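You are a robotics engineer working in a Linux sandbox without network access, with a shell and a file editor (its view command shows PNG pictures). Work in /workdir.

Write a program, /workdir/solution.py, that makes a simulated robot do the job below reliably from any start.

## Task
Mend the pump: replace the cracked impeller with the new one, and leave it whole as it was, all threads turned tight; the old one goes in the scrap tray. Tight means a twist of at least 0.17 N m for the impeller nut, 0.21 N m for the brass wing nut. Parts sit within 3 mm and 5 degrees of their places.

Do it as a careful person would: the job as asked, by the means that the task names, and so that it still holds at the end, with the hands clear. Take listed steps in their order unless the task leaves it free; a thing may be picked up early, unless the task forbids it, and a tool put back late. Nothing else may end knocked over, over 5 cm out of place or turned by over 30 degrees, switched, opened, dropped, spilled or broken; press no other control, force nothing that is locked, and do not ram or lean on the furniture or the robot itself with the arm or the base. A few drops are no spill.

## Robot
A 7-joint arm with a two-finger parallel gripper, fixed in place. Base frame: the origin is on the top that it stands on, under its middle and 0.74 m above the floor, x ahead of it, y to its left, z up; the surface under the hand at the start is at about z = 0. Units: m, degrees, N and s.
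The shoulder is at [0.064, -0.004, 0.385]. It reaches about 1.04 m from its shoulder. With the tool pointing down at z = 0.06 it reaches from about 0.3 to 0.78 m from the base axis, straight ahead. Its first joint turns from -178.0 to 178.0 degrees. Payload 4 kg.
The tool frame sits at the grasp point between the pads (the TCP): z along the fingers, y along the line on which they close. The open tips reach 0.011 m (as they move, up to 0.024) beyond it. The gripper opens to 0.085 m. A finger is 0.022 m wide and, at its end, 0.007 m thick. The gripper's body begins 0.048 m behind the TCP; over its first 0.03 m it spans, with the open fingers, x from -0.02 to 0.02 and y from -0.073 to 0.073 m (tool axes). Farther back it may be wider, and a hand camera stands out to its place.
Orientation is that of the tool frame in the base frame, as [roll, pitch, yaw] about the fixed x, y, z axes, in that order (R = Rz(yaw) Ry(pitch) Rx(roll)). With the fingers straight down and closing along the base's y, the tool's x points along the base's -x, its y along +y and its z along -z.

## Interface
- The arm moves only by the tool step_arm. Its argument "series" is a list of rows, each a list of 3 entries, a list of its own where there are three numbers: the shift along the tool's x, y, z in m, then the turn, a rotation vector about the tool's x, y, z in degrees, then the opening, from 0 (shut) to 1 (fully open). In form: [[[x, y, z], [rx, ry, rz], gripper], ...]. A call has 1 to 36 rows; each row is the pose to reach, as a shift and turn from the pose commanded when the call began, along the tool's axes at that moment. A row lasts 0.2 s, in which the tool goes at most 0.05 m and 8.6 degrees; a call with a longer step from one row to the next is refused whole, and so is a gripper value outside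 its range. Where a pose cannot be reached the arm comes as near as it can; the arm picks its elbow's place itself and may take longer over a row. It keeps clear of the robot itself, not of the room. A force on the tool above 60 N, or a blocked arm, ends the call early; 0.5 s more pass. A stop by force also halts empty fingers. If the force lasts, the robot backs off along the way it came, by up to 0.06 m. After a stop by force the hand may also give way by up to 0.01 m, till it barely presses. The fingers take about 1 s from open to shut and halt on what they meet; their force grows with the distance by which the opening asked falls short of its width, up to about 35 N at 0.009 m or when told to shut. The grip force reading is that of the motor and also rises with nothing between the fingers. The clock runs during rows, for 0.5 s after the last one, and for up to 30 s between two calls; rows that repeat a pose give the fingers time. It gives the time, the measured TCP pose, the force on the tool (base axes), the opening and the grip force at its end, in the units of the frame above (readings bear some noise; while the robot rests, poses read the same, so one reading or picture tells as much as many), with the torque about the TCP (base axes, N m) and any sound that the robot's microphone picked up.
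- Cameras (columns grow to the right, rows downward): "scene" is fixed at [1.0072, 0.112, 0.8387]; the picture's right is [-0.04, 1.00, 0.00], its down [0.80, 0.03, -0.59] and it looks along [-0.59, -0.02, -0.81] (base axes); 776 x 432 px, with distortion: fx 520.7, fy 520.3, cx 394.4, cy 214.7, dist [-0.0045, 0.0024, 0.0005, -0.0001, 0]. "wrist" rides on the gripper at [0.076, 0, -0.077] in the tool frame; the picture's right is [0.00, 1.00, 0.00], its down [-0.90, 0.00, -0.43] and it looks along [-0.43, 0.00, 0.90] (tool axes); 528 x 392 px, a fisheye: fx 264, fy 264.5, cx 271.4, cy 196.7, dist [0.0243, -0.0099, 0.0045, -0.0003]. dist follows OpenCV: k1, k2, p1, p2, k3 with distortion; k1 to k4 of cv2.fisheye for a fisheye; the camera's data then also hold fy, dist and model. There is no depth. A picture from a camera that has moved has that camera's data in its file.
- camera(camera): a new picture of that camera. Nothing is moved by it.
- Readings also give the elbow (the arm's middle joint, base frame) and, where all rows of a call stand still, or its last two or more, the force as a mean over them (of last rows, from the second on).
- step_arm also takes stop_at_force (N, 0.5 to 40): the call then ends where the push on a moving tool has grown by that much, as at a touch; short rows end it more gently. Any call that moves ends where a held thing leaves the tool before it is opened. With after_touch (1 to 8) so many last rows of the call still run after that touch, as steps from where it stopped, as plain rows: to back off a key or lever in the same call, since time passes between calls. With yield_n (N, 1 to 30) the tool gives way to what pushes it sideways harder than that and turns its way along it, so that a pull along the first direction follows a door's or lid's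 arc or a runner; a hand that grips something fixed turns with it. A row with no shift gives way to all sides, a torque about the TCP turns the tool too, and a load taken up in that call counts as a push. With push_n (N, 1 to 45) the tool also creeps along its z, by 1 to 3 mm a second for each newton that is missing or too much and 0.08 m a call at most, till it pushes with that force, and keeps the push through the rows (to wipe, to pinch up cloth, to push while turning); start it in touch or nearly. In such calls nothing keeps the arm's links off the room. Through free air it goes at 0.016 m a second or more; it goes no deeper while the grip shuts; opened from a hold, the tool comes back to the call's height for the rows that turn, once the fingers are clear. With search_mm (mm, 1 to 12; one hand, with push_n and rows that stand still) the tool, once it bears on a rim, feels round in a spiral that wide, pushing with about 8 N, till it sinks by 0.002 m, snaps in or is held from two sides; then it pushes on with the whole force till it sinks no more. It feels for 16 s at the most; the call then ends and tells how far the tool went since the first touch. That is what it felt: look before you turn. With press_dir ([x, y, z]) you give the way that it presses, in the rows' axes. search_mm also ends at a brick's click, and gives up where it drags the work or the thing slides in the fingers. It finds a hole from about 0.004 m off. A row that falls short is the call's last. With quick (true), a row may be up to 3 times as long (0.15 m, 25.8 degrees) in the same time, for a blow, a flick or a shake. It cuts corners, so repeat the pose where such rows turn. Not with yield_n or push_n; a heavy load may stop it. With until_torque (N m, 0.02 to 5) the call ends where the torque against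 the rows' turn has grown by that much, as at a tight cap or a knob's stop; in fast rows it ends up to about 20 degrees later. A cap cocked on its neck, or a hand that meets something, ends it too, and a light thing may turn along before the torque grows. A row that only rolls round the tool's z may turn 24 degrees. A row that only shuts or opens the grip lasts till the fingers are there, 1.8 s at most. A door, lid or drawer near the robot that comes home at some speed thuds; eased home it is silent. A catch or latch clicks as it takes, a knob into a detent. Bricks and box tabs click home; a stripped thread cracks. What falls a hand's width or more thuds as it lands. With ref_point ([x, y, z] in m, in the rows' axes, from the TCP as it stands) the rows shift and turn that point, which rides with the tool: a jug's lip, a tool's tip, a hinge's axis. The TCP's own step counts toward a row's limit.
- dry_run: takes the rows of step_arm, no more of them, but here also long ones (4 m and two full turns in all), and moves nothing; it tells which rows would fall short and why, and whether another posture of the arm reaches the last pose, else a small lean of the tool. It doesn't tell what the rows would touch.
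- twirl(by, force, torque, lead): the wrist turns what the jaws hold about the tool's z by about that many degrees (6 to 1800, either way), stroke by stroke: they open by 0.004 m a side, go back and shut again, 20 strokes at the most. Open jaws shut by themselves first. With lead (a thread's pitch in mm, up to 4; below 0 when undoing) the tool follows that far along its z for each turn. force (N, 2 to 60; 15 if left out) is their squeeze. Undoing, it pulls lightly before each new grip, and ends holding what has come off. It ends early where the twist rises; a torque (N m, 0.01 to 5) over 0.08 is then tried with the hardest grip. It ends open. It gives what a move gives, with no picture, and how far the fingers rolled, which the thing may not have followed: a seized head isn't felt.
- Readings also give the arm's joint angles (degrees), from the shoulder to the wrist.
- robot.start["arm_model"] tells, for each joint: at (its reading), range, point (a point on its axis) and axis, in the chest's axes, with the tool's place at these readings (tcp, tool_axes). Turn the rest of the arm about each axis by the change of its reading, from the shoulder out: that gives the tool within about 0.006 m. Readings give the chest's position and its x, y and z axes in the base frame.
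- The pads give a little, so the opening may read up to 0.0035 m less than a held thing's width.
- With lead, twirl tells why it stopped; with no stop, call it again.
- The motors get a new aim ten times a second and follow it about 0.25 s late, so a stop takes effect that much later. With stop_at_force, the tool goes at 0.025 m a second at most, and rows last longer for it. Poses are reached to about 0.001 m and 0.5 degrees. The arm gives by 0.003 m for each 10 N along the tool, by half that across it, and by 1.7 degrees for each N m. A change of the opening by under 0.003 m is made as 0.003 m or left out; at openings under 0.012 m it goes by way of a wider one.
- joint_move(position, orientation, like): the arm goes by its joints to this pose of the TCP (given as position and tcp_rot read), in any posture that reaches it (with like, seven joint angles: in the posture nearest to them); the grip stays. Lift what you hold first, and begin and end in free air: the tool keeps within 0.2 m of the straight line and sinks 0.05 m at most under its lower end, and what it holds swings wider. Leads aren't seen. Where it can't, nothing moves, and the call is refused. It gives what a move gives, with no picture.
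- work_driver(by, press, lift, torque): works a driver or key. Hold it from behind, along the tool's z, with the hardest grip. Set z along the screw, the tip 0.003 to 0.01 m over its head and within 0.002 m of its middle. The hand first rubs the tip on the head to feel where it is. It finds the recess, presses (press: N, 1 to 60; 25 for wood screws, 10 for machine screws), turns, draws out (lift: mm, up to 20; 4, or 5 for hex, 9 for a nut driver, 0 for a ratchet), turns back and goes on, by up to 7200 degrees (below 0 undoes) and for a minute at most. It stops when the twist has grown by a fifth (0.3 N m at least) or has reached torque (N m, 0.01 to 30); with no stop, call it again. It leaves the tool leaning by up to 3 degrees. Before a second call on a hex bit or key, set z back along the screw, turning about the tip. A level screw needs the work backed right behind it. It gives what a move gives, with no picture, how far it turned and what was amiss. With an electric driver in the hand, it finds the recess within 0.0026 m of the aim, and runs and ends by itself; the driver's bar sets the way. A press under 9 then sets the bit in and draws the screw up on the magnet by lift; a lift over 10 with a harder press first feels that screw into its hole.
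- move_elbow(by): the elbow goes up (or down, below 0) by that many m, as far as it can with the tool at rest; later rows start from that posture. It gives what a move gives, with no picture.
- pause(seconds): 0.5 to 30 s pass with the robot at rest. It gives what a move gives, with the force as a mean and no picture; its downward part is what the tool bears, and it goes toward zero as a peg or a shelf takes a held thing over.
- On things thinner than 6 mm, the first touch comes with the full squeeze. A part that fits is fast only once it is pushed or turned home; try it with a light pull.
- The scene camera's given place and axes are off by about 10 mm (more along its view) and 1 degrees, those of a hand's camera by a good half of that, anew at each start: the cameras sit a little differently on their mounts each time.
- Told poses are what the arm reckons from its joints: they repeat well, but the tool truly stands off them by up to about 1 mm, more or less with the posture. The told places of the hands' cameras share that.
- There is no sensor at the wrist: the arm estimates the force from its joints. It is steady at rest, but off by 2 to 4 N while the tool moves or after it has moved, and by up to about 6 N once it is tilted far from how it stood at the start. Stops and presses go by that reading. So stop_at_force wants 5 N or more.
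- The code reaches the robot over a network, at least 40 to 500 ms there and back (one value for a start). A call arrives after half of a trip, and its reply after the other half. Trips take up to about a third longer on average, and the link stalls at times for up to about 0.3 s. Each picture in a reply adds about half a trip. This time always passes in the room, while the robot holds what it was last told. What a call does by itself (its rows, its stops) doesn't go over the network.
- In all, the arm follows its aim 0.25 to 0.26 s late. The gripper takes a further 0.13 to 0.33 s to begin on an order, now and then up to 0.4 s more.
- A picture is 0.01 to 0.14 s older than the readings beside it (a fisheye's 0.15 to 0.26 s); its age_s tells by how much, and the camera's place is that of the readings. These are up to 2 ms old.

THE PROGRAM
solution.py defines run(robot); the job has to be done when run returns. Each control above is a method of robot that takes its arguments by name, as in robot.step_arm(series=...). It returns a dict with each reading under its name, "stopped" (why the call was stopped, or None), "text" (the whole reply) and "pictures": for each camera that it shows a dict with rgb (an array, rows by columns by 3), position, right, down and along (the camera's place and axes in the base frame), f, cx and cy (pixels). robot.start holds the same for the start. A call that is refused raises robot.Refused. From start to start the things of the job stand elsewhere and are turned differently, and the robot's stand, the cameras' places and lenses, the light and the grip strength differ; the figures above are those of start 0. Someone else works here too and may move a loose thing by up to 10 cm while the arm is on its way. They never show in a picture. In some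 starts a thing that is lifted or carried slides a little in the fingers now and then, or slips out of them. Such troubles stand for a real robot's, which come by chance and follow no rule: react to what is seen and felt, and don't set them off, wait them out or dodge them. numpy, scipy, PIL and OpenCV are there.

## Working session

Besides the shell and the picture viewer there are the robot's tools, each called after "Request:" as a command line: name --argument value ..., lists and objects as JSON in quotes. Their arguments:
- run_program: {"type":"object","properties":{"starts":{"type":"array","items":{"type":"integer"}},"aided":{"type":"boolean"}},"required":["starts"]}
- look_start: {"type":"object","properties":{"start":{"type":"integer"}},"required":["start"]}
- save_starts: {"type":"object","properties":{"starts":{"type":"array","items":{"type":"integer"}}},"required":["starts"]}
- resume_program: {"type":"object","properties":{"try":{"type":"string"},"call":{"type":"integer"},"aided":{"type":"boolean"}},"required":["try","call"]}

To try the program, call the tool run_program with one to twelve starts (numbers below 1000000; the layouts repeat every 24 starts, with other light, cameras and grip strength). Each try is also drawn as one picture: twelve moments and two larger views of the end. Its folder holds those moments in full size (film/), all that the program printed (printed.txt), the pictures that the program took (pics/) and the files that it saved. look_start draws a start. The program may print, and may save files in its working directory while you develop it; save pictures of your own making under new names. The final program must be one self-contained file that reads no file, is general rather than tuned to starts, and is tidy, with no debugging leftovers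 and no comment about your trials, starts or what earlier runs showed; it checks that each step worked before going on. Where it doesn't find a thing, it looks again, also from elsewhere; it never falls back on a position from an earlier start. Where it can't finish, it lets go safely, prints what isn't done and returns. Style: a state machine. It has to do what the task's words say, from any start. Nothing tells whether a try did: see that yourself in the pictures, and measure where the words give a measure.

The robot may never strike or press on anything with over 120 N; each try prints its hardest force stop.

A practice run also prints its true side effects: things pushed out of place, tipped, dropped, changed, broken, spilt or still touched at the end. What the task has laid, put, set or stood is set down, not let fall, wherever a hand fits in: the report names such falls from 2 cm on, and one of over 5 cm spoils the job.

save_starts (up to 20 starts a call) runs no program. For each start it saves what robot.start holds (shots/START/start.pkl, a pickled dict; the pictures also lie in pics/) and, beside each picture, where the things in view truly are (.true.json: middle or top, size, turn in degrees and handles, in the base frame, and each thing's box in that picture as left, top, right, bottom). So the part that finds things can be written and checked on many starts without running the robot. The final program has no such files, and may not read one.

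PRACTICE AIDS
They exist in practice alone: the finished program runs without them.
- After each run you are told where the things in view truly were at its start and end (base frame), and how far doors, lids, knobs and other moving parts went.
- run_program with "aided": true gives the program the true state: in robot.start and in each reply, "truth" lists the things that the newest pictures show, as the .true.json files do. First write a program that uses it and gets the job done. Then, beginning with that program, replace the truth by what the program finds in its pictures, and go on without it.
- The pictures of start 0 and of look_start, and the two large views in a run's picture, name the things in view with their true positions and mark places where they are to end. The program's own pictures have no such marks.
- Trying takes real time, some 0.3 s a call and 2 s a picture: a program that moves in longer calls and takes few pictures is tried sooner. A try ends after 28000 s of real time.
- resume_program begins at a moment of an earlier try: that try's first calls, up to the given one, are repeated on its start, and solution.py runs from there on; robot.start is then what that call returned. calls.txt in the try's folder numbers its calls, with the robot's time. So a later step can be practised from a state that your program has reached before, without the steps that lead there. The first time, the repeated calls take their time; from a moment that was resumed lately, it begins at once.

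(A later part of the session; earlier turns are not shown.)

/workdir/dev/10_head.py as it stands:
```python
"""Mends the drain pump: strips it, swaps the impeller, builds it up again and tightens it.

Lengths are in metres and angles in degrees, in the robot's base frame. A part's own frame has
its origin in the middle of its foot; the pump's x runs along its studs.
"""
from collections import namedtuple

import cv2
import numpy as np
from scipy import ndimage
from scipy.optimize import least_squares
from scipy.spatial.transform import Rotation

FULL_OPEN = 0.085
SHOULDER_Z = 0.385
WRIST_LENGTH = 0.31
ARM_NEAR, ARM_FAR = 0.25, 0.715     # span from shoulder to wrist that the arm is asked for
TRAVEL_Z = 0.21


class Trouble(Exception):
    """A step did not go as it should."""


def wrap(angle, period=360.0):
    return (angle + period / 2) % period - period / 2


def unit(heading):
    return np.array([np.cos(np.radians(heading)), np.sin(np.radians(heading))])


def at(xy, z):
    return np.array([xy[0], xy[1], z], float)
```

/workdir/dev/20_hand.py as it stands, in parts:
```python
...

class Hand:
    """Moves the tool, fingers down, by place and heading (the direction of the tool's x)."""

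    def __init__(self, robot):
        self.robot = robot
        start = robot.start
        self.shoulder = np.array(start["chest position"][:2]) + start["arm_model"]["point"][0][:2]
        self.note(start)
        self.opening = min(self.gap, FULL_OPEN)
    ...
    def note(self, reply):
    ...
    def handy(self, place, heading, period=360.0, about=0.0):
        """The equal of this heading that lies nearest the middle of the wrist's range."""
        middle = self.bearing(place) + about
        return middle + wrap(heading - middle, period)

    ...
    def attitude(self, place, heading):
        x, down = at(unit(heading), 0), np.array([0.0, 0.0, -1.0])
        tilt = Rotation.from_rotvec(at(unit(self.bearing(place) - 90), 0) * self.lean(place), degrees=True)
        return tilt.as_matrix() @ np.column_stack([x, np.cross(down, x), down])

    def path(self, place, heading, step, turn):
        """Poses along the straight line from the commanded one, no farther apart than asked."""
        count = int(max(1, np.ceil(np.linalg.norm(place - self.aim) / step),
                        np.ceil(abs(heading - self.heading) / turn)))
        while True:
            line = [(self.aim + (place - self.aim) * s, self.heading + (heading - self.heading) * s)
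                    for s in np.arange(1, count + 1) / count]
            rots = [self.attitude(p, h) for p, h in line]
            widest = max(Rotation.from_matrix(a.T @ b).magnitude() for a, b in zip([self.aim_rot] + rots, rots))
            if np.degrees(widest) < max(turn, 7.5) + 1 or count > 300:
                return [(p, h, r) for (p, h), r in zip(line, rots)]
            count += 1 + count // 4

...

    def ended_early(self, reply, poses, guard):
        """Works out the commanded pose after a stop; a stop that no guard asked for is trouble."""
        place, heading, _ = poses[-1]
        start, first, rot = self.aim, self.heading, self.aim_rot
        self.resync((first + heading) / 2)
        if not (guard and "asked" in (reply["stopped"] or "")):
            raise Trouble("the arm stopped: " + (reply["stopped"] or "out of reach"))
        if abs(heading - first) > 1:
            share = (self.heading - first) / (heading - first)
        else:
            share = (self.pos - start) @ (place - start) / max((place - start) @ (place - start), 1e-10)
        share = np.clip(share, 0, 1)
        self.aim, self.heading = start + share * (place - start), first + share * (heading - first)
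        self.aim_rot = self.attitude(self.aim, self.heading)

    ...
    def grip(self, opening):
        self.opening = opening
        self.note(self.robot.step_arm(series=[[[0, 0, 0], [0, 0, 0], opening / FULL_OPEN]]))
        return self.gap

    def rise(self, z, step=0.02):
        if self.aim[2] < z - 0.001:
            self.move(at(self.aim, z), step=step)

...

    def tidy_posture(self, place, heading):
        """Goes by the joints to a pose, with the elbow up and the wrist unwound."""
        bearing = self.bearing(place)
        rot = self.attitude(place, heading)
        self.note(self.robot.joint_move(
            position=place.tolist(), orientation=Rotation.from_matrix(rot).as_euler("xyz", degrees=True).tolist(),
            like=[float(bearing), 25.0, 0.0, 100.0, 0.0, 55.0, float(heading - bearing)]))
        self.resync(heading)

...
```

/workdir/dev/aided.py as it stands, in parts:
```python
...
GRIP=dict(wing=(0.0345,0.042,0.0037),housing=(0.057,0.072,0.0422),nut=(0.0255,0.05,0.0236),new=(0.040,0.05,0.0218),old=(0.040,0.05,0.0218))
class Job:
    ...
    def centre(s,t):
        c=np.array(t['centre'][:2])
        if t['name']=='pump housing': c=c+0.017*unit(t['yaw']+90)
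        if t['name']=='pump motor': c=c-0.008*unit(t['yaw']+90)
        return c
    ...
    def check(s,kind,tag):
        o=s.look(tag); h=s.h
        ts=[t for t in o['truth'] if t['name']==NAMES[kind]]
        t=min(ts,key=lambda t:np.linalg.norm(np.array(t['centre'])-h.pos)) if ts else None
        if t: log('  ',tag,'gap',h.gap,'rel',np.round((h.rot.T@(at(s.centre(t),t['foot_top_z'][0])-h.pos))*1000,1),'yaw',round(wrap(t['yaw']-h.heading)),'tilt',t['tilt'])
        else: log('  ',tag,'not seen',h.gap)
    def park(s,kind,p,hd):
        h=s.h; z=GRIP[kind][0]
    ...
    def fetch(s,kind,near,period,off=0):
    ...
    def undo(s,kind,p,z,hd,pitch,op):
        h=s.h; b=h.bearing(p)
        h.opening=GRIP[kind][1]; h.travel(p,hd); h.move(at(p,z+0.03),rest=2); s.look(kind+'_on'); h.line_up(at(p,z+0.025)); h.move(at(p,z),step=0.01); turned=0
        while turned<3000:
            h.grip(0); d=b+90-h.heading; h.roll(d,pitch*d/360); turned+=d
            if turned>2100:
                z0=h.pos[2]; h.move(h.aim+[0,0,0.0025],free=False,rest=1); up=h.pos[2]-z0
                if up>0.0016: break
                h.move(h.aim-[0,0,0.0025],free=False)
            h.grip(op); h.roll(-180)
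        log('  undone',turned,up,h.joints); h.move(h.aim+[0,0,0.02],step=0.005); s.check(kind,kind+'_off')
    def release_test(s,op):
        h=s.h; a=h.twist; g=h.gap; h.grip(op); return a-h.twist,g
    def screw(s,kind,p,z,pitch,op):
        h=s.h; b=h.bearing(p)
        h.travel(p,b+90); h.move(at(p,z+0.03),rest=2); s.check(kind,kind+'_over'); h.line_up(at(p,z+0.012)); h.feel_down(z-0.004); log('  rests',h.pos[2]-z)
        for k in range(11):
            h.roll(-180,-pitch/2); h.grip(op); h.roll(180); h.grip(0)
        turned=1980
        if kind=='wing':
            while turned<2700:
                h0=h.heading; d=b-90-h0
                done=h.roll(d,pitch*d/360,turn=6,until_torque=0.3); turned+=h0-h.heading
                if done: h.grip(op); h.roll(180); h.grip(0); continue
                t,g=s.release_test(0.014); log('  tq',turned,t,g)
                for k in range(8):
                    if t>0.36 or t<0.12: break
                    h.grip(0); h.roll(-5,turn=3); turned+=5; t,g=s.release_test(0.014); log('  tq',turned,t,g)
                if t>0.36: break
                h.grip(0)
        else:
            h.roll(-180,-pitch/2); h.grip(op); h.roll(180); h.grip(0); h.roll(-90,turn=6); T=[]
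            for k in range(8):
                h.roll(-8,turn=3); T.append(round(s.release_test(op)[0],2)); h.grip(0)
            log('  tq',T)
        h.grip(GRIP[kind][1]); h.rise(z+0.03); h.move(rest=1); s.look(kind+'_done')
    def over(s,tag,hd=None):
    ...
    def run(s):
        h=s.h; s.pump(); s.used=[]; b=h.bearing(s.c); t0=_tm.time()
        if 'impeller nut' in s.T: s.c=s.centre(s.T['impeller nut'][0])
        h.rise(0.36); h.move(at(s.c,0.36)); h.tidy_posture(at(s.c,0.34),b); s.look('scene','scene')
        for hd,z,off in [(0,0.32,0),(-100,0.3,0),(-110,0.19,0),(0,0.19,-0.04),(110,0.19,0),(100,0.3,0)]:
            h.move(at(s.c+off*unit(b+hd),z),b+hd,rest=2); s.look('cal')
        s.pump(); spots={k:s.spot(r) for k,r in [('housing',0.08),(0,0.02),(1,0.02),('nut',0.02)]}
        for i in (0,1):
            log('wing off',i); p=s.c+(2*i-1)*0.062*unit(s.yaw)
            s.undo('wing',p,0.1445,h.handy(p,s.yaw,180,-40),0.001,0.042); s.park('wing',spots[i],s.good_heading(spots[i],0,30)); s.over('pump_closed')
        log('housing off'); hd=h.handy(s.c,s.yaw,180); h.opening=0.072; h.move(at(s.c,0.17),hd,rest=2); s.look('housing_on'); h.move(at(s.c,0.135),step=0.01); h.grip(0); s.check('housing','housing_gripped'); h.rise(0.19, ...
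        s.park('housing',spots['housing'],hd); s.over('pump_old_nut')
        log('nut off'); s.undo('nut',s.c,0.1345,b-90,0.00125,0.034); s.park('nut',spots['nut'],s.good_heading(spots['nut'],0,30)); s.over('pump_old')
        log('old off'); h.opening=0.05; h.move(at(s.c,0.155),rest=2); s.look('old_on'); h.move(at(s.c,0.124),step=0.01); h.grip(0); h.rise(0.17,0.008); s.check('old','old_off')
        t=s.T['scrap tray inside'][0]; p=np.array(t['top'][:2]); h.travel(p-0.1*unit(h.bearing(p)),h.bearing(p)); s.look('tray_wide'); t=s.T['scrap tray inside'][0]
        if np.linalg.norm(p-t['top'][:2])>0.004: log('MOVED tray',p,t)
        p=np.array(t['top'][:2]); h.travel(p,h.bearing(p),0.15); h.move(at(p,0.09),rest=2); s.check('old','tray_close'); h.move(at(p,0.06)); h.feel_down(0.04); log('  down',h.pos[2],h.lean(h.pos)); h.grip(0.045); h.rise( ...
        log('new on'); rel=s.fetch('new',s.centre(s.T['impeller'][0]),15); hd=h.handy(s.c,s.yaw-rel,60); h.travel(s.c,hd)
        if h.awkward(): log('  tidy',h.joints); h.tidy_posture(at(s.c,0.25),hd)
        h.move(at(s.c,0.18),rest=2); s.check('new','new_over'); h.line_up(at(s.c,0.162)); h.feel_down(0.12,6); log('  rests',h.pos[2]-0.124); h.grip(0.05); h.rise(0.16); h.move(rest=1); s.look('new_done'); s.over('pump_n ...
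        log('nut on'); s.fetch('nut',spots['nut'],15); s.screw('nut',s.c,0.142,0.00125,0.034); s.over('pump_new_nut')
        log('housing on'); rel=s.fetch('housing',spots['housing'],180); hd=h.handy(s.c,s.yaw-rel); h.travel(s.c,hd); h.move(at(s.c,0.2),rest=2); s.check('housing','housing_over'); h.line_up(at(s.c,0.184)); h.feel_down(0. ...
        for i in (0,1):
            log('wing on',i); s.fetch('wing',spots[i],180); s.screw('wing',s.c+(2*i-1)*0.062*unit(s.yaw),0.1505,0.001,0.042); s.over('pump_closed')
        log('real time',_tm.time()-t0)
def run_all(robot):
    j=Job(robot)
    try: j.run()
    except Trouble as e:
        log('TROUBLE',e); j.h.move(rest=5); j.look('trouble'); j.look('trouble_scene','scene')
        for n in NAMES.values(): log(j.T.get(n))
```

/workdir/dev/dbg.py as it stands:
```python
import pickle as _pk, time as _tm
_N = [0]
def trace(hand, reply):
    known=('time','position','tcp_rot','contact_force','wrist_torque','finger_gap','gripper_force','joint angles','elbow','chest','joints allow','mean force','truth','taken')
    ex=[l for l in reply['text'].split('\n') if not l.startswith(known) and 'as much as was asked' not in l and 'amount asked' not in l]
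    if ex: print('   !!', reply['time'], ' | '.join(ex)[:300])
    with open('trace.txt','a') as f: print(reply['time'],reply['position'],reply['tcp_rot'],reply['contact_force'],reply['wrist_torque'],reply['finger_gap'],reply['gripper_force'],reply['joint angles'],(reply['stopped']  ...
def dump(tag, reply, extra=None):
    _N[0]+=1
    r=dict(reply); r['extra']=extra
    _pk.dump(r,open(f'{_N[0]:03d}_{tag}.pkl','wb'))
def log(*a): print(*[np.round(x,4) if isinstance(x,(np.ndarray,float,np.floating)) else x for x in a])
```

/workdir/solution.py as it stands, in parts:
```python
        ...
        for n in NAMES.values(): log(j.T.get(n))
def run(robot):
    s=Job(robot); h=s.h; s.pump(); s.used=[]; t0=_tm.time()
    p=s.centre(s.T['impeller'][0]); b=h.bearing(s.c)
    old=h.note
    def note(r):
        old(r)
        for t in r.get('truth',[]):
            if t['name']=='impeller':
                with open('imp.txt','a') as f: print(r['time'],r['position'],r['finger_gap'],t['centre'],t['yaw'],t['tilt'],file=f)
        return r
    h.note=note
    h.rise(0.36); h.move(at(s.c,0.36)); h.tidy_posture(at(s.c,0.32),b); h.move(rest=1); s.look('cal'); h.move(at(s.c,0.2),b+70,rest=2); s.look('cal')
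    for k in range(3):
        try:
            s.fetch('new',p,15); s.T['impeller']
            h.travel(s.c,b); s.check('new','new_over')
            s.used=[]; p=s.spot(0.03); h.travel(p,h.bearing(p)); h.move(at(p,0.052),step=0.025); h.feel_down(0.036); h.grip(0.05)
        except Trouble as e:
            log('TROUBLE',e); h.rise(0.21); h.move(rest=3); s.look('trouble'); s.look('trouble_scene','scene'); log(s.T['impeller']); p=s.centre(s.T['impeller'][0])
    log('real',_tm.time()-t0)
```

```bash
cd /workdir
python3 - <<'EOF'
s=open('dev/20_hand.py').read()
a=s.index('    def path(self'); b=s.index('    def ended_early')
s=s[:a]+'''    def path(self, start, place, heading, step, turn):
        """Poses along the straight line from a pose on, no farther apart than asked."""
        count = int(max(1, np.ceil(np.linalg.norm(place - start.place) / step),
                        np.ceil(abs(heading - start.heading) / turn - 1e-6)))
        while True:
            line = [(start.place + (place - start.place) * s, start.heading + (heading - start.heading) * s)
                    for s in np.arange(1, count + 1) / count]
            poses = [Aim(p, h, self.attitude(p, h), start.opening) for p, h in line]
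            widest = max(Rotation.from_matrix(a.rot.T @ b.rot).magnitude() for a, b in zip([start] + poses, poses))
            if np.degrees(widest) < max(turn, 7.5) + 1 or count > 300:
                return poses
            count += 1 + count // 4

    def commanded(self):
        return Aim(self.aim, self.heading, self.aim_rot, self.opening)

    def follow(self, poses, **guard):
        """Runs through these poses, one a row; False if a guard ended it early."""
        for k in range(0, len(poses), 36):
            part = poses[k:k + 36]
            rows = [[(self.aim_rot.T @ (pose.place - self.aim)).tolist(),
                     Rotation.from_matrix(self.aim_rot.T @ pose.rot).as_rotvec(degrees=True).tolist(),
                     pose.opening / FULL_OPEN] for pose in part]
            reply = self.note(self.robot.step_arm(series=rows, **guard))
            if reply["stopped"] or "out of reach" in reply["text"]:
                self.ended_early(reply, part, guard)
                return False
            self.aim, self.heading, self.aim_rot, self.opening = part[-1]
        return True

    def move(self, place=None, heading=None, step=0.04, turn=7.5, rest=0, free=True, **guard):
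        """Goes there in a straight line and stays for `rest` rows; False if a guard ended it early.

        `free` says that nothing holds the tool, so that its measured pose may correct the reckoned one.
        """
        place = self.aim if place is None else np.array(place, float)
        poses = self.path(self.commanded(), place, self.heading if heading is None else heading, step, turn)
        if not self.follow(poses + poses[-1:] * rest, **guard):
            return False
        if free:
            self.settle()
        return True

    def settle(self):
        self.aim = self.aim + 0.3 * (self.pos - self.aim)
        drift = Rotation.from_matrix(self.aim_rot.T @ self.rot).as_rotvec()
        self.aim_rot = self.aim_rot @ Rotation.from_rotvec(0.3 * drift).as_matrix()

    def strokes(self, turns, pitch, opening, turn=22.6):
        """Turns a nut by these angles (anticlockwise from above), going back by half a turn between them.

        The fingers begin round the nut and end shut on it. A None among the angles only goes back.
        """
        poses = [self.commanded()]
        for k, angle in enumerate(turns):
            if k:
                back = -180 * np.sign(turns[-1])
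                poses.append(poses[-1]._replace(opening=opening))
                poses += self.path(poses[-1], poses[-1].place, poses[-1].heading + back, 1, 22.6)
            if angle:
                poses.append(poses[-1]._replace(opening=0.0))
                lead = np.array([0, 0, pitch * angle / 360])
                poses += self.path(poses[-1], poses[-1].place + lead, poses[-1].heading + angle, 1, turn)
                poses.append(poses[-1])
        self.follow(poses[1:])

'''+s[b:]
s=s.replace("place, heading, _ = poses[-1]\n        start, first, rot = self.aim, self.heading, self.aim_rot","place, heading = poses[-1][:2]\n        start, first = self.aim, self.heading")
s=s.replace("class Hand:","Aim = namedtuple(\"Aim\", \"place heading rot opening\")\n\n\nclass Hand:")
s=s.replace('''    def tidy_posture(''','''    def comes_free(self):
        """Pulls lightly on the gripped nut: does it lift? If not, the tool goes back."""
        aim, before = self.aim, self.pos[2]
        self.move(aim + [0, 0, 0.005], step=0.001, free=False, stop_at_force=6.0)
        if self.pos[2] - before > 0.003:
            return True
        self.move(aim, free=False)
        return False

    def tidy_posture(''')
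open('dev/20_hand.py','w').write(s)

s=open('dev/dbg.py').read()
s=s.replace("def log(*a): print(*[np.round(x,4) if isinstance(x,(np.ndarray,float,np.floating)) else x for x in a])","def log(*a):\n    with open('log.txt','a') as f: print(*[np.round(x,4) if isinstance(x,(np.ndarray,float,np.floating)) else x for x in a],file=f)")
s=s.replace("if ex: print(","if ex: log(")
open('dev/dbg.py','w').write(s)

s=open('dev/aided.py').read()
a=s.index("        while turned<3000:"); b=s.index("    def release_test")
s=s[:a]+'''        h.strokes([b+90-h.heading]+[180]*(12 if b+90-h.heading>100 else 13),pitch,op); n=0
        while not h.comes_free():
            n+=1; log('  not free',h.pos[2],h.gap)
            if n>3: raise Trouble('stuck')
            h.strokes([None,180],pitch,op)
        log('  undone',h.pos[2]-z,h.joints); h.move(h.aim+[0,0,0.02],step=0.01,rest=1); s.check(kind,kind+'_off')
'''+s[b:]
a=s.index("        for k in range(11):"); b=s.index("        h.grip(GRIP[kind][1]); h.rise(z+0.03)")
s=s[:a]+'''        if h.pos[2]-z>0.0018: raise Trouble('not on')
        h.strokes([-180]*2,pitch,op)
        if h.comes_free(): raise Trouble('not engaged')
        T=[]
        if kind=='wing':
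            h.strokes([None]+[-180]*9+[-150],pitch,op); turned=2130; t=0
            for k in range(25):
                d=10 if t>0.12 else 20
                if h.heading-d<b-130: h.strokes([None,-d],pitch,op,turn=5)
                else: h.strokes([-d],pitch,op,turn=5)
                turned+=d; t,g=s.release_test(0.012); T.append((turned,round(t,2),g))
                if t>0.35: break
        else:
            h.strokes([None]+[-180]*10+[-90],pitch,op)
            for k in range(8):
                h.strokes([-8],0,op,turn=4); T.append(round(s.release_test(0.03)[0],2))
        log('  tq',T)
'''+s[b:]
s=s.replace("rel=s.fetch('new',s.centre(s.T['impeller'][0]),15)","rel=s.fetch('new',s.centre(s.T['impeller'][0]),60,30)")
s=s.replace("log('old off'); h.opening=0.05; h.move(at(s.c,0.155),rest=2)","log('old off'); h.opening=0.05; h.move(at(s.c,0.155),h.handy(s.c,s.yaw+30,60),rest=2)")
s=s.replace("def run_all(robot):","def run(robot):")
s=s.replace("        else: log('  ',tag,'not seen',h.gap)","        else: log('  ',tag,'not seen',h.gap)\n        if h.gap<GRIP[kind][2]-0.003: raise Trouble('lost '+kind)")
open('dev/aided.py','w').write(s)
EOF
cat dev/10_head.py dev/dbg.py dev/20_hand.py dev/aided.py > solution.py; python3 -c "import solution"; grep -c . runs/020_start4/imp.txt; sed -n 10,22p runs/020_start4/imp.txt; df -h . | tail -1; du -sh runs
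```

```text
50
29.1 [0.3704, 0.1249, 0.0699] 0.0504 [0.371, 0.125, 0.013] -174.0 0
30.4 [0.3711, 0.1253, 0.0397] 0.0504 [0.371, 0.125, 0.013] -174.0 0
32.1 [0.3711, 0.1253, 0.0401] 0.0239 [0.371, 0.125, 0.013] -174.0 0
34.0 [0.3708, 0.1254, 0.0701] 0.0239 [0.371, 0.125, 0.043] -174.0 0
36.5 [0.3712, 0.1247, 0.2108] 0.0239 [0.371, 0.125, 0.183] -174.0 1
41.2 [0.4686, 0.2254, 0.2097] 0.0216 [0.468, 0.225, 0.182] -63.0 0
43.7 [0.6171, 0.2035, 0.2097] 0.0216 [0.617, 0.203, 0.182] -71.0 0
45.9 [0.6165, 0.2037, 0.0524] 0.0216 [0.616, 0.203, 0.025] -71.0 0
48.2 [0.6171, 0.2039, 0.0404] 0.0216 [0.617, 0.203, 0.013] -71.0 0
49.5 [0.6171, 0.204, 0.0404] 0.0216 [0.617, 0.203, 0.013] -71.0 0
51.3 [0.6171, 0.2039, 0.0403] 0.0497 [0.617, 0.203, 0.013] -71.0 0
53.8 [0.6164, 0.2033, 0.21] 0.0497 [0.617, 0.203, 0.013] -71.0 0
55.7 [0.6165, 0.2034, 0.2099] 0.0851 [0.617, 0.203, 0.013] -71.0 0
/dev/vda        252G  1.9G   80G   3% /
434M	runs
```

Request:
run_program --starts '[4,5,6,8,9,10,12,14,16,17,20,22]' --aided true

```text
start 4: the program ran to its end; ended at 864 s after 301 calls; force stops 0; side effects: none; picture: runs/021_start4/film.png
truly, at the start (base frame, m): impeller middle [0.371, 0.125, 0.013], turned -174.0 degrees; pump housing middle [0.48, 0.213, 0.104], turned 45.0 degrees; impeller nut middle [0.468, 0.225, 0.116], turned 45.0 degrees; brass wing nut middle [0.424, 0.181, 0.12], turned 45.0 degrees; brass wing nut middle [0.512, 0.269, 0.12], turned 45.0 degrees; scrap tray inside top [0.641, 0.405, 0.004], turned 41.0 degrees; drain pump leaflet middle [0.352, 0.493, 0.133], turned 42.0 degrees; pump motor middle [0.462, 0.231, 0.061], turned 45.0 degrees; scrap tray middle [0.641, 0.405, 0.016], turned 41.0 degrees
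truly, at the end (base frame, m): pump housing middle [0.48, 0.213, 0.104], turned 45.0 degrees; impeller nut middle [0.468, 0.225, 0.116], turned -161.0 degrees; brass wing nut middle [0.424, 0.181, 0.12], turned -102.0 degrees; brass wing nut middle [0.613, 0.19, 0.007], turned -161.0 degrees; cracked impeller middle [0.641, 0.405, 0.017], turned 65.0 degrees; scrap tray inside top [0.641, 0.405, 0.004], turned 41.0 degrees; pump motor middle [0.462, 0.23, 0.061], turned 45.0 degrees; scrap tray middle [0.641, 0.405, 0.016], turned 41.0 degrees; drain pump leaflet middle [0.352, 0.493, 0.133], turned 42.0 degrees

start 5: the program ran to its end; ended at 933 s after 328 calls; force stops 0; side effects: none; picture: runs/021_start5/film.png
truly, at the start (base frame, m): impeller middle [0.449, 0.385, 0.013], turned 178.0 degrees; pump housing middle [0.339, 0.49, 0.104], turned 90.0 degrees; impeller nut middle [0.322, 0.49, 0.116], turned 90.0 degrees; brass wing nut middle [0.322, 0.428, 0.12], turned 90.0 degrees; brass wing nut middle [0.322, 0.552, 0.12], turned 90.0 degrees; scrap tray inside top [0.317, 0.74, 0.004], turned 86.0 degrees; pump motor middle [0.314, 0.49, 0.061], turned 90.0 degrees
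truly, at the end (base frame, m): pump housing middle [0.34, 0.491, 0.104], turned 90.0 degrees; impeller nut middle [0.322, 0.49, 0.116], turned -173.0 degrees; brass wing nut middle [0.322, 0.428, 0.12], turned -70.0 degrees; brass wing nut middle [0.322, 0.552, 0.12], turned -64.0 degrees; cracked impeller middle [0.32, 0.743, 0.017], turned 101.0 degrees; scrap tray inside top [0.317, 0.74, 0.004], turned 86.0 degrees; pump motor middle [0.314, 0.49, 0.061], turned 90.0 degrees; drain pump leaflet middle [0.03, 0.55, 0.133], turned 80.0 degrees; scrap tray middle [0.317, 0.74, 0.016], turned 86.0 degrees

start 6: the program ran to its end; ended at 522 s after 191 calls; force stops 0; side effects: pump nut is still touched; picture: runs/021_start6/film.png
truly, at the start (base frame, m): impeller middle [0.455, -0.136, 0.013], turned 37.0 degrees; pump housing middle [0.551, 0.142, 0.104], turned 45.0 degrees; impeller nut middle [0.539, 0.154, 0.116], turned 45.0 degrees; brass wing nut middle [0.495, 0.11, 0.12], turned 45.0 degrees; brass wing nut middle [0.583, 0.198, 0.12], turned 45.0 degrees; scrap tray inside top [0.712, 0.334, 0.004], turned 41.0 degrees; pump motor middle [0.533, 0.16, 0.061], turned 45.0 degrees
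truly, at the end (base frame, m): impeller middle [0.539, 0.154, 0.097], turned 45.0 degrees; pump housing middle [0.694, 0.002, 0.026], turned 50.0 degrees; impeller nut middle [0.539, 0.154, 0.124], turned -147.0 degrees; brass wing nut middle [0.447, 0.048, 0.01], turned 60.0 degrees; brass wing nut middle [0.539, 0.012, 0.01], turned 90.0 degrees; cracked impeller middle [0.713, 0.336, 0.017], turned 57.0 degrees; scrap tray inside top [0.712, 0.334, 0.004], turned 41.0 degrees; pump motor middle [0.533, 0.16, 0.061], turned 45.0 degrees; scrap tray middle [0.712, 0.334, 0.016], turned 41.0 degrees; drain pump leaflet middle [0.316, 0.376, 0.133], turned 44.0 degrees

start 8: the program ran to its end; ended at 311 s after 84 calls; force stops 0; side effects: none; picture: runs/021_start8/film.png
truly, at the start (base frame, m): impeller middle [0.14, -0.22, 0.013], turned 28.0 degrees; pump housing middle [0.49, -0.289, 0.104], turned 0.0 degrees; impeller nut middle [0.49, -0.272, 0.116], turned 0.0 degrees; brass wing nut middle [0.428, -0.272, 0.12], turned 0.0 degrees; brass wing nut middle [0.552, -0.272, 0.12], turned 0.0 degrees; scrap tray inside top [0.74, -0.267, 0.004], turned -4.0 degrees; pump motor middle [0.49, -0.264, 0.061], turned 0.0 degrees
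truly, at the end (base frame, m): pump housing middle [0.429, -0.431, 0.026], turned -101.0 degrees; impeller nut middle [0.49, -0.272, 0.116], turned 0.0 degrees; brass wing nut middle [0.351, -0.282, 0.01], turned 30.0 degrees; brass wing nut middle [0.364, -0.367, 0.01], turned -7.0 degrees; cracked impeller middle [0.49, -0.272, 0.097], turned 0.0 degrees; scrap tray inside top [0.74, -0.267, 0.004], turned -4.0 degrees; pump motor middle [0.49, -0.264, 0.061], turned 0.0 degrees; scrap tray middle [0.74, -0.267, 0.016], turned -4.0 degrees

start 9: the program ran to its end; ended at 925 s after 327 calls; force stops 0; side effects: none; picture: runs/021_start9/film.png
truly, at the start (base frame, m): impeller middle [0.416, 0.327, 0.013], turned -69.0 degrees; pump housing middle [0.289, 0.39, 0.104], turned 90.0 degrees; impeller nut middle [0.272, 0.39, 0.116], turned 90.0 degrees; brass wing nut middle [0.272, 0.328, 0.12], turned 90.0 degrees; brass wing nut middle [0.272, 0.452, 0.12], turned 90.0 degrees; scrap tray inside top [0.293, 0.549, 0.004], turned -3.0 degrees; drain pump leaflet middle [-0.026, 0.465, 0.133], turned 94.0 degrees; pump motor middle [0.264, 0.39, 0.061], turned 90.0 degrees; scrap tray middle [0.293, 0.549, 0.016], turned -3.0 degrees
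truly, at the end (base frame, m): pump housing middle [0.289, 0.389, 0.104], turned 90.0 degrees; impeller nut middle [0.272, 0.39, 0.116], turned -99.0 degrees; brass wing nut middle [0.272, 0.328, 0.12], turned -62.0 degrees; brass wing nut middle [0.272, 0.452, 0.12], turned -63.0 degrees; cracked impeller middle [0.293, 0.55, 0.017], turned 97.0 degrees; scrap tray inside top [0.293, 0.549, 0.004], turned -3.0 degrees; pump motor middle [0.264, 0.39, 0.061], turned 90.0 degrees; scrap tray middle [0.293, 0.549, 0.016], turned -3.0 degrees; drain pump leaflet middle [-0.026, 0.465, 0.133], turned 94.0 degrees

start 10: the program crashed; ended at 0 s after 0 calls; force stops 0; side effects: none; picture: runs/021_start10/film.png
truly, at the start (base frame, m): impeller middle [0.357, -0.112, 0.013], turned -14.0 degrees; pump housing middle [0.49, -0.089, 0.104], turned 0.0 degrees; impeller nut middle [0.49, -0.072, 0.116], turned 0.0 degrees; brass wing nut middle [0.428, -0.072, 0.12], turned 0.0 degrees; brass wing nut middle [0.552, -0.072, 0.12], turned 0.0 degrees; scrap tray inside top [0.74, -0.067, 0.004], turned -4.0 degrees
truly, at the end (base frame, m): impeller middle [0.357, -0.112, 0.013], turned -14.0 degrees; pump housing middle [0.49, -0.089, 0.104], turned 0.0 degrees; impeller nut middle [0.49, -0.072, 0.116], turned 0.0 degrees; brass wing nut middle [0.428, -0.072, 0.12], turned 0.0 degrees; brass wing nut middle [0.552, -0.072, 0.12], turned 0.0 degrees; scrap tray inside top [0.74, -0.067, 0.004], turned -4.0 degrees
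Traceback (most recent call last):
  File "solution.py", line 369, in run
    try: j.run()
         ~~~~~^^
  File "solution.py", line 343, in run
    h=s.h; s.pump(); s.used=[]; b=h.bearing(s.c); t0=_tm.time()
           ~~~~~~^^
  File "solution.py", line 262, in pump
    t=s.T['pump motor'][0]; c=s.centre(t)
      ~~~^^^^^^^^^^^^^^
KeyError: 'pump motor'

start 12: the program ran to its end; ended at 959 s after 324 calls; force stops 0; side effects: none; picture: runs/021_start12/film.png
truly, at the start (base frame, m): impeller middle [0.395, 0.276, 0.013], turned -121.0 degrees; pump housing middle [0.339, 0.49, 0.104], turned 90.0 degrees; impeller nut middle [0.322, 0.49, 0.116], turned 90.0 degrees; brass wing nut middle [0.322, 0.428, 0.12], turned 90.0 degrees; brass wing nut middle [0.322, 0.552, 0.12], turned 90.0 degrees; scrap tray inside top [0.317, 0.74, 0.004], turned 86.0 degrees; pump motor middle [0.314, 0.49, 0.061], turned 90.0 degrees; drain pump leaflet middle [0.032, 0.511, 0.133], turned 78.0 degrees
truly, at the end (base frame, m): pump housing middle [0.34, 0.491, 0.104], turned 90.0 degrees; impeller nut middle [0.322, 0.49, 0.116], turned -162.0 degrees; brass wing nut middle [0.322, 0.428, 0.12], turned -60.0 degrees; brass wing nut middle [0.323, 0.552, 0.12], turned -54.0 degrees; cracked impeller middle [0.319, 0.746, 0.017], turned 101.0 degrees; scrap tray inside top [0.317, 0.74, 0.004], turned 86.0 degrees; pump motor middle [0.314, 0.49, 0.061], turned 90.0 degrees; drain pump leaflet middle [0.032, 0.511, 0.133], turned 78.0 degrees; scrap tray middle [0.317, 0.74, 0.016], turned 86.0 degrees

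start 14: the program crashed; ended at 0 s after 0 calls; force stops 0; side effects: none; picture: runs/021_start14/film.png
truly, at the start (base frame, m): impeller middle [0.44, 0.432, 0.013], turned -152.0 degrees; pump housing middle [0.339, 0.49, 0.104], turned 90.0 degrees; impeller nut middle [0.322, 0.49, 0.116], turned 90.0 degrees; brass wing nut middle [0.322, 0.428, 0.12], turned 90.0 degrees; brass wing nut middle [0.322, 0.552, 0.12], turned 90.0 degrees; scrap tray inside top [0.317, 0.74, 0.004], turned 86.0 degrees; drain pump leaflet middle [0.002, 0.617, 0.133], turned 101.0 degrees
truly, at the end (base frame, m): impeller middle [0.44, 0.432, 0.013], turned -152.0 degrees; pump housing middle [0.339, 0.49, 0.104], turned 90.0 degrees; impeller nut middle [0.322, 0.49, 0.116], turned 90.0 degrees; brass wing nut middle [0.322, 0.428, 0.12], turned 90.0 degrees; brass wing nut middle [0.322, 0.552, 0.12], turned 90.0 degrees; scrap tray inside top [0.317, 0.74, 0.004], turned 86.0 degrees; drain pump leaflet middle [0.002, 0.617, 0.133], turned 101.0 degrees
Traceback (most recent call last):
  File "solution.py", line 369, in run
    try: j.run()
         ~~~~~^^
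  File "solution.py", line 343, in run
    h=s.h; s.pump(); s.used=[]; b=h.bearing(s.c); t0=_tm.time()
           ~~~~~~^^
  File "solution.py", line 262, in pump
    t=s.T['pump motor'][0]; c=s.centre(t)
      ~~~^^^^^^^^^^^^^^
KeyError: 'pump motor'

start 16: the program ran to its end; ended at 965 s after 323 calls; force stops 0; side effects: none; picture: runs/021_start16/film.png
truly, at the start (base frame, m): impeller middle [0.312, 0.223, 0.013], turned 92.0 degrees; pump housing middle [0.49, 0.111, 0.104], turned 0.0 degrees; impeller nut middle [0.49, 0.128, 0.116], turned 0.0 degrees; brass wing nut middle [0.428, 0.128, 0.12], turned 0.0 degrees; brass wing nut middle [0.552, 0.128, 0.12], turned 0.0 degrees; scrap tray inside top [0.74, 0.133, 0.004], turned -4.0 degrees; pump motor middle [0.49, 0.136, 0.061], turned 0.0 degrees
truly, at the end (base frame, m): pump housing middle [0.49, 0.111, 0.104], turned 0.0 degrees; impeller nut middle [0.49, 0.128, 0.116], turned 158.0 degrees; brass wing nut middle [0.428, 0.129, 0.12], turned 71.0 degrees; brass wing nut middle [0.552, 0.128, 0.12], turned 76.0 degrees; cracked impeller middle [0.74, 0.133, 0.017], turned -19.0 degrees; scrap tray inside top [0.74, 0.133, 0.004], turned -4.0 degrees; pump motor middle [0.491, 0.136, 0.061], turned 0.0 degrees; drain pump leaflet middle [0.571, 0.405, 0.133], turned -3.0 degrees; scrap tray middle [0.74, 0.133, 0.016], turned -4.0 degrees

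start 17: the program ran to its end; ended at 948 s after 329 calls; force stops 0; side effects: none; picture: runs/021_start17/film.png
truly, at the start (base frame, m): impeller middle [0.754, 0.035, 0.013], turned -89.0 degrees; pump housing middle [0.551, 0.142, 0.104], turned 45.0 degrees; impeller nut middle [0.539, 0.154, 0.116], turned 45.0 degrees; brass wing nut middle [0.495, 0.11, 0.12], turned 45.0 degrees; brass wing nut middle [0.583, 0.198, 0.12], turned 45.0 degrees; cracked impeller middle [0.539, 0.154, 0.097], turned 45.0 degrees; scrap tray inside top [0.712, 0.334, 0.004], turned 41.0 degrees; pump motor middle [0.533, 0.16, 0.061], turned 45.0 degrees; drain pump leaflet middle [0.31, 0.328, 0.133], turned 65.0 degrees; scrap tray middle [0.712, 0.334, 0.016], turned 41.0 degrees
truly, at the end (base frame, m): pump housing middle [0.552, 0.142, 0.104], turned 45.0 degrees; impeller nut middle [0.539, 0.154, 0.116], turned -173.0 degrees; brass wing nut middle [0.495, 0.11, 0.12], turned -134.0 degrees; brass wing nut middle [0.583, 0.198, 0.12], turned -108.0 degrees; cracked impeller middle [0.713, 0.335, 0.017], turned 57.0 degrees; scrap tray inside top [0.712, 0.334, 0.004], turned 41.0 degrees; pump motor middle [0.533, 0.16, 0.061], turned 45.0 degrees; drain pump leaflet middle [0.31, 0.328, 0.133], turned 65.0 degrees; scrap tray middle [0.712, 0.334, 0.016], turned 41.0 degrees

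start 20: the program ran to its end; ended at 1003 s after 329 calls; force stops 0; side effects: none; picture: runs/021_start20/film.png
truly, at the start (base frame, m): impeller middle [0.093, 0.363, 0.013], turned -89.0 degrees; pump housing middle [0.268, 0.425, 0.104], turned 45.0 degrees; impeller nut middle [0.256, 0.437, 0.116], turned 45.0 degrees; brass wing nut middle [0.212, 0.393, 0.12], turned 45.0 degrees; brass wing nut middle [0.3, 0.481, 0.12], turned 45.0 degrees; scrap tray inside top [0.429, 0.617, 0.004], turned 41.0 degrees; pump motor middle [0.25, 0.443, 0.061], turned 45.0 degrees; drain pump leaflet middle [-0.035, 0.561, 0.133], turned 52.0 degrees; scrap tray middle [0.429, 0.617, 0.016], turned 41.0 degrees
truly, at the end (base frame, m): pump housing middle [0.268, 0.426, 0.104], turned 45.0 degrees; impeller nut middle [0.256, 0.437, 0.116], turned 10.0 degrees; brass wing nut middle [0.212, 0.394, 0.12], turned 130.0 degrees; brass wing nut middle [0.3, 0.481, 0.12], turned 115.0 degrees; cracked impeller middle [0.429, 0.618, 0.017], turned 29.0 degrees; scrap tray inside top [0.429, 0.617, 0.004], turned 41.0 degrees; pump motor middle [0.25, 0.443, 0.061], turned 45.0 degrees; scrap tray middle [0.429, 0.617, 0.016], turned 41.0 degrees; drain pump leaflet middle [-0.035, 0.561, 0.133], turned 52.0 degrees

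start 22: the program ran to its end; ended at 143 s after 35 calls; force stops 0; side effects: none; picture: runs/021_start22/film.png
truly, at the start (base frame, m): impeller middle [0.31, 0.087, 0.013], turned -79.0 degrees; pump housing middle [0.48, 0.213, 0.104], turned 45.0 degrees; impeller nut middle [0.468, 0.225, 0.116], turned 45.0 degrees; brass wing nut middle [0.424, 0.181, 0.12], turned 45.0 degrees; brass wing nut middle [0.512, 0.269, 0.12], turned 45.0 degrees; scrap tray inside top [0.641, 0.405, 0.004], turned 41.0 degrees; drain pump leaflet middle [0.234, 0.371, 0.133], turned 61.0 degrees; pump motor middle [0.462, 0.231, 0.061], turned 45.0 degrees
truly, at the end (base frame, m): impeller middle [0.31, 0.087, 0.013], turned -79.0 degrees; pump housing middle [0.48, 0.213, 0.104], turned 45.0 degrees; impeller nut middle [0.468, 0.225, 0.116], turned 45.0 degrees; brass wing nut middle [0.424, 0.181, 0.126], turned -64.0 degrees; brass wing nut middle [0.512, 0.269, 0.12], turned 45.0 degrees; scrap tray inside top [0.641, 0.405, 0.004], turned 41.0 degrees; pump motor middle [0.462, 0.231, 0.061], turned 45.0 degrees; drain pump leaflet middle [0.234, 0.371, 0.133], turned 61.0 degrees; scrap tray middle [0.641, 0.405, 0.016], turned 41.0 degrees
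```

```bash
cd /workdir; for d in runs/021_*; do echo $d $(grep -c . $d/calls.txt); grep "TROUBLE\|MOVED\|!!\|tq\|not free\|real time\|tidy" $d/log.txt | cut -c1-200; done
```

```text
runs/021_start10
runs/021_start12 324
  tq [0.06, 0.11, 0.14, 0.21, 0.27, 0.13, 0.14, 0.33]
  tq [(2150, 0.04, 0.0037), (2170, 0.12, 0.0037), (2190, 0.46, 0.0041)]
  tq [(2150, 0.0, 0.0037), (2170, 0.09, 0.0037), (2190, 0.37, 0.0041)]
real time 1329.6612
runs/021_start14
runs/021_start16 323
  tq [0.15, -0.11, 0.36, 0.3, 0.25, 0.01, 0.1, 0.09]
  tq [(2150, -0.01, 0.0036), (2170, 0.11, 0.0036), (2190, 0.13, 0.0036), (2200, 0.52, 0.0041)]
  tq [(2150, 0.09, 0.0036), (2170, 0.11, 0.0036), (2190, 0.38, 0.0041)]
real time 1314.1656
runs/021_start17 329
  tq [0.01, 0.13, 0.15, 0.39, 0.28, 0.12, 0.26, 0.35]
  tq [(2150, 0.02, 0.0036), (2170, 0.13, 0.0036), (2180, 0.06, 0.0036), (2200, 0.34, 0.0036), (2210, 0.32, 0.004), (2220, 0.55, 0.004)]
  tq [(2150, 0.0, 0.0036), (2170, 0.12, 0.0036), (2190, 0.33, 0.004), (2200, 0.55, 0.004)]
real time 1318.7711
runs/021_start20 329
  tq [0.14, 0.31, 0.21, 0.0, 0.25, 0.39, 0.21, 0.08]
  tq [(2150, -0.06, 0.0035), (2170, 0.1, 0.0035), (2190, 0.37, 0.0035)]
  tq [(2150, 0.02, 0.0035), (2170, 0.19, 0.0035), (2180, 0.27, 0.0035), (2190, 0.31, 0.0039), (2200, 0.56, 0.0039)]
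real time 1410.3556
runs/021_start22 35
   !! 140.4 stopped in row 2: the held thing left the tool; the commanded pose is now the measured one
TROUBLE the arm stopped: stopped in row 2: the held thing left the tool; the commanded pose is now the measured one
runs/021_start4 301
  tq [0.28, 0.12, 0.26, 0.29, 0.25, -0.07, 0.12, 0.22]
  tq [(2150, -0.03, 0.0036), (2170, 0.05, 0.0036), (2190, 0.3, 0.004), (2200, 0.49, 0.004)]
   !! 860.8 stopped in row 4: the held thing left the tool; the commanded pose is now the measured one
TROUBLE the arm stopped: stopped in row 4: the held thing left the tool; the commanded pose is now the measured one
runs/021_start5 328
  tq [0.02, 0.01, 0.24, 0.05, 0.22, 0.0, 0.23, 0.23]
  tq [(2150, 0.02, 0.0036), (2170, 0.03, 0.0036), (2190, 0.28, 0.0041), (2200, 0.39, 0.0041)]
  tq [(2150, -0.1, 0.0036), (2170, 0.12, 0.0036), (2180, 0.29, 0.0036), (2190, 0.31, 0.0041), (2200, 0.52, 0.0041)]
real time 1330.5558
runs/021_start6 191
TROUBLE not on
runs/021_start8 84
   !! 308.4 stopped in row 4: the held thing left the tool; the commanded pose is now the measured one
TROUBLE the arm stopped: stopped in row 4: the held thing left the tool; the commanded pose is now the measured one
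runs/021_start9 327
  tq [0.06, 0.03, 0.13, 0.38, 0.24, -0.07, 0.15, 0.27]
  tq [(2150, 0.03, 0.0037), (2170, 0.09, 0.0037), (2190, 0.36, 0.0037)]
  tq [(2150, 0.01, 0.0037), (2170, 0.13, 0.0037), (2180, 0.24, 0.0037), (2190, 0.33, 0.0039), (2200, 0.48, 0.0039)]
real time 1344.3948grep: runs/021_start10/calls.txt: No such file or directory
grep: runs/021_start10/log.txt: No such file or directory
grep: runs/021_start14/calls.txt: No such file or directory
grep: runs/021_start14/log.txt: No such file or directory
```

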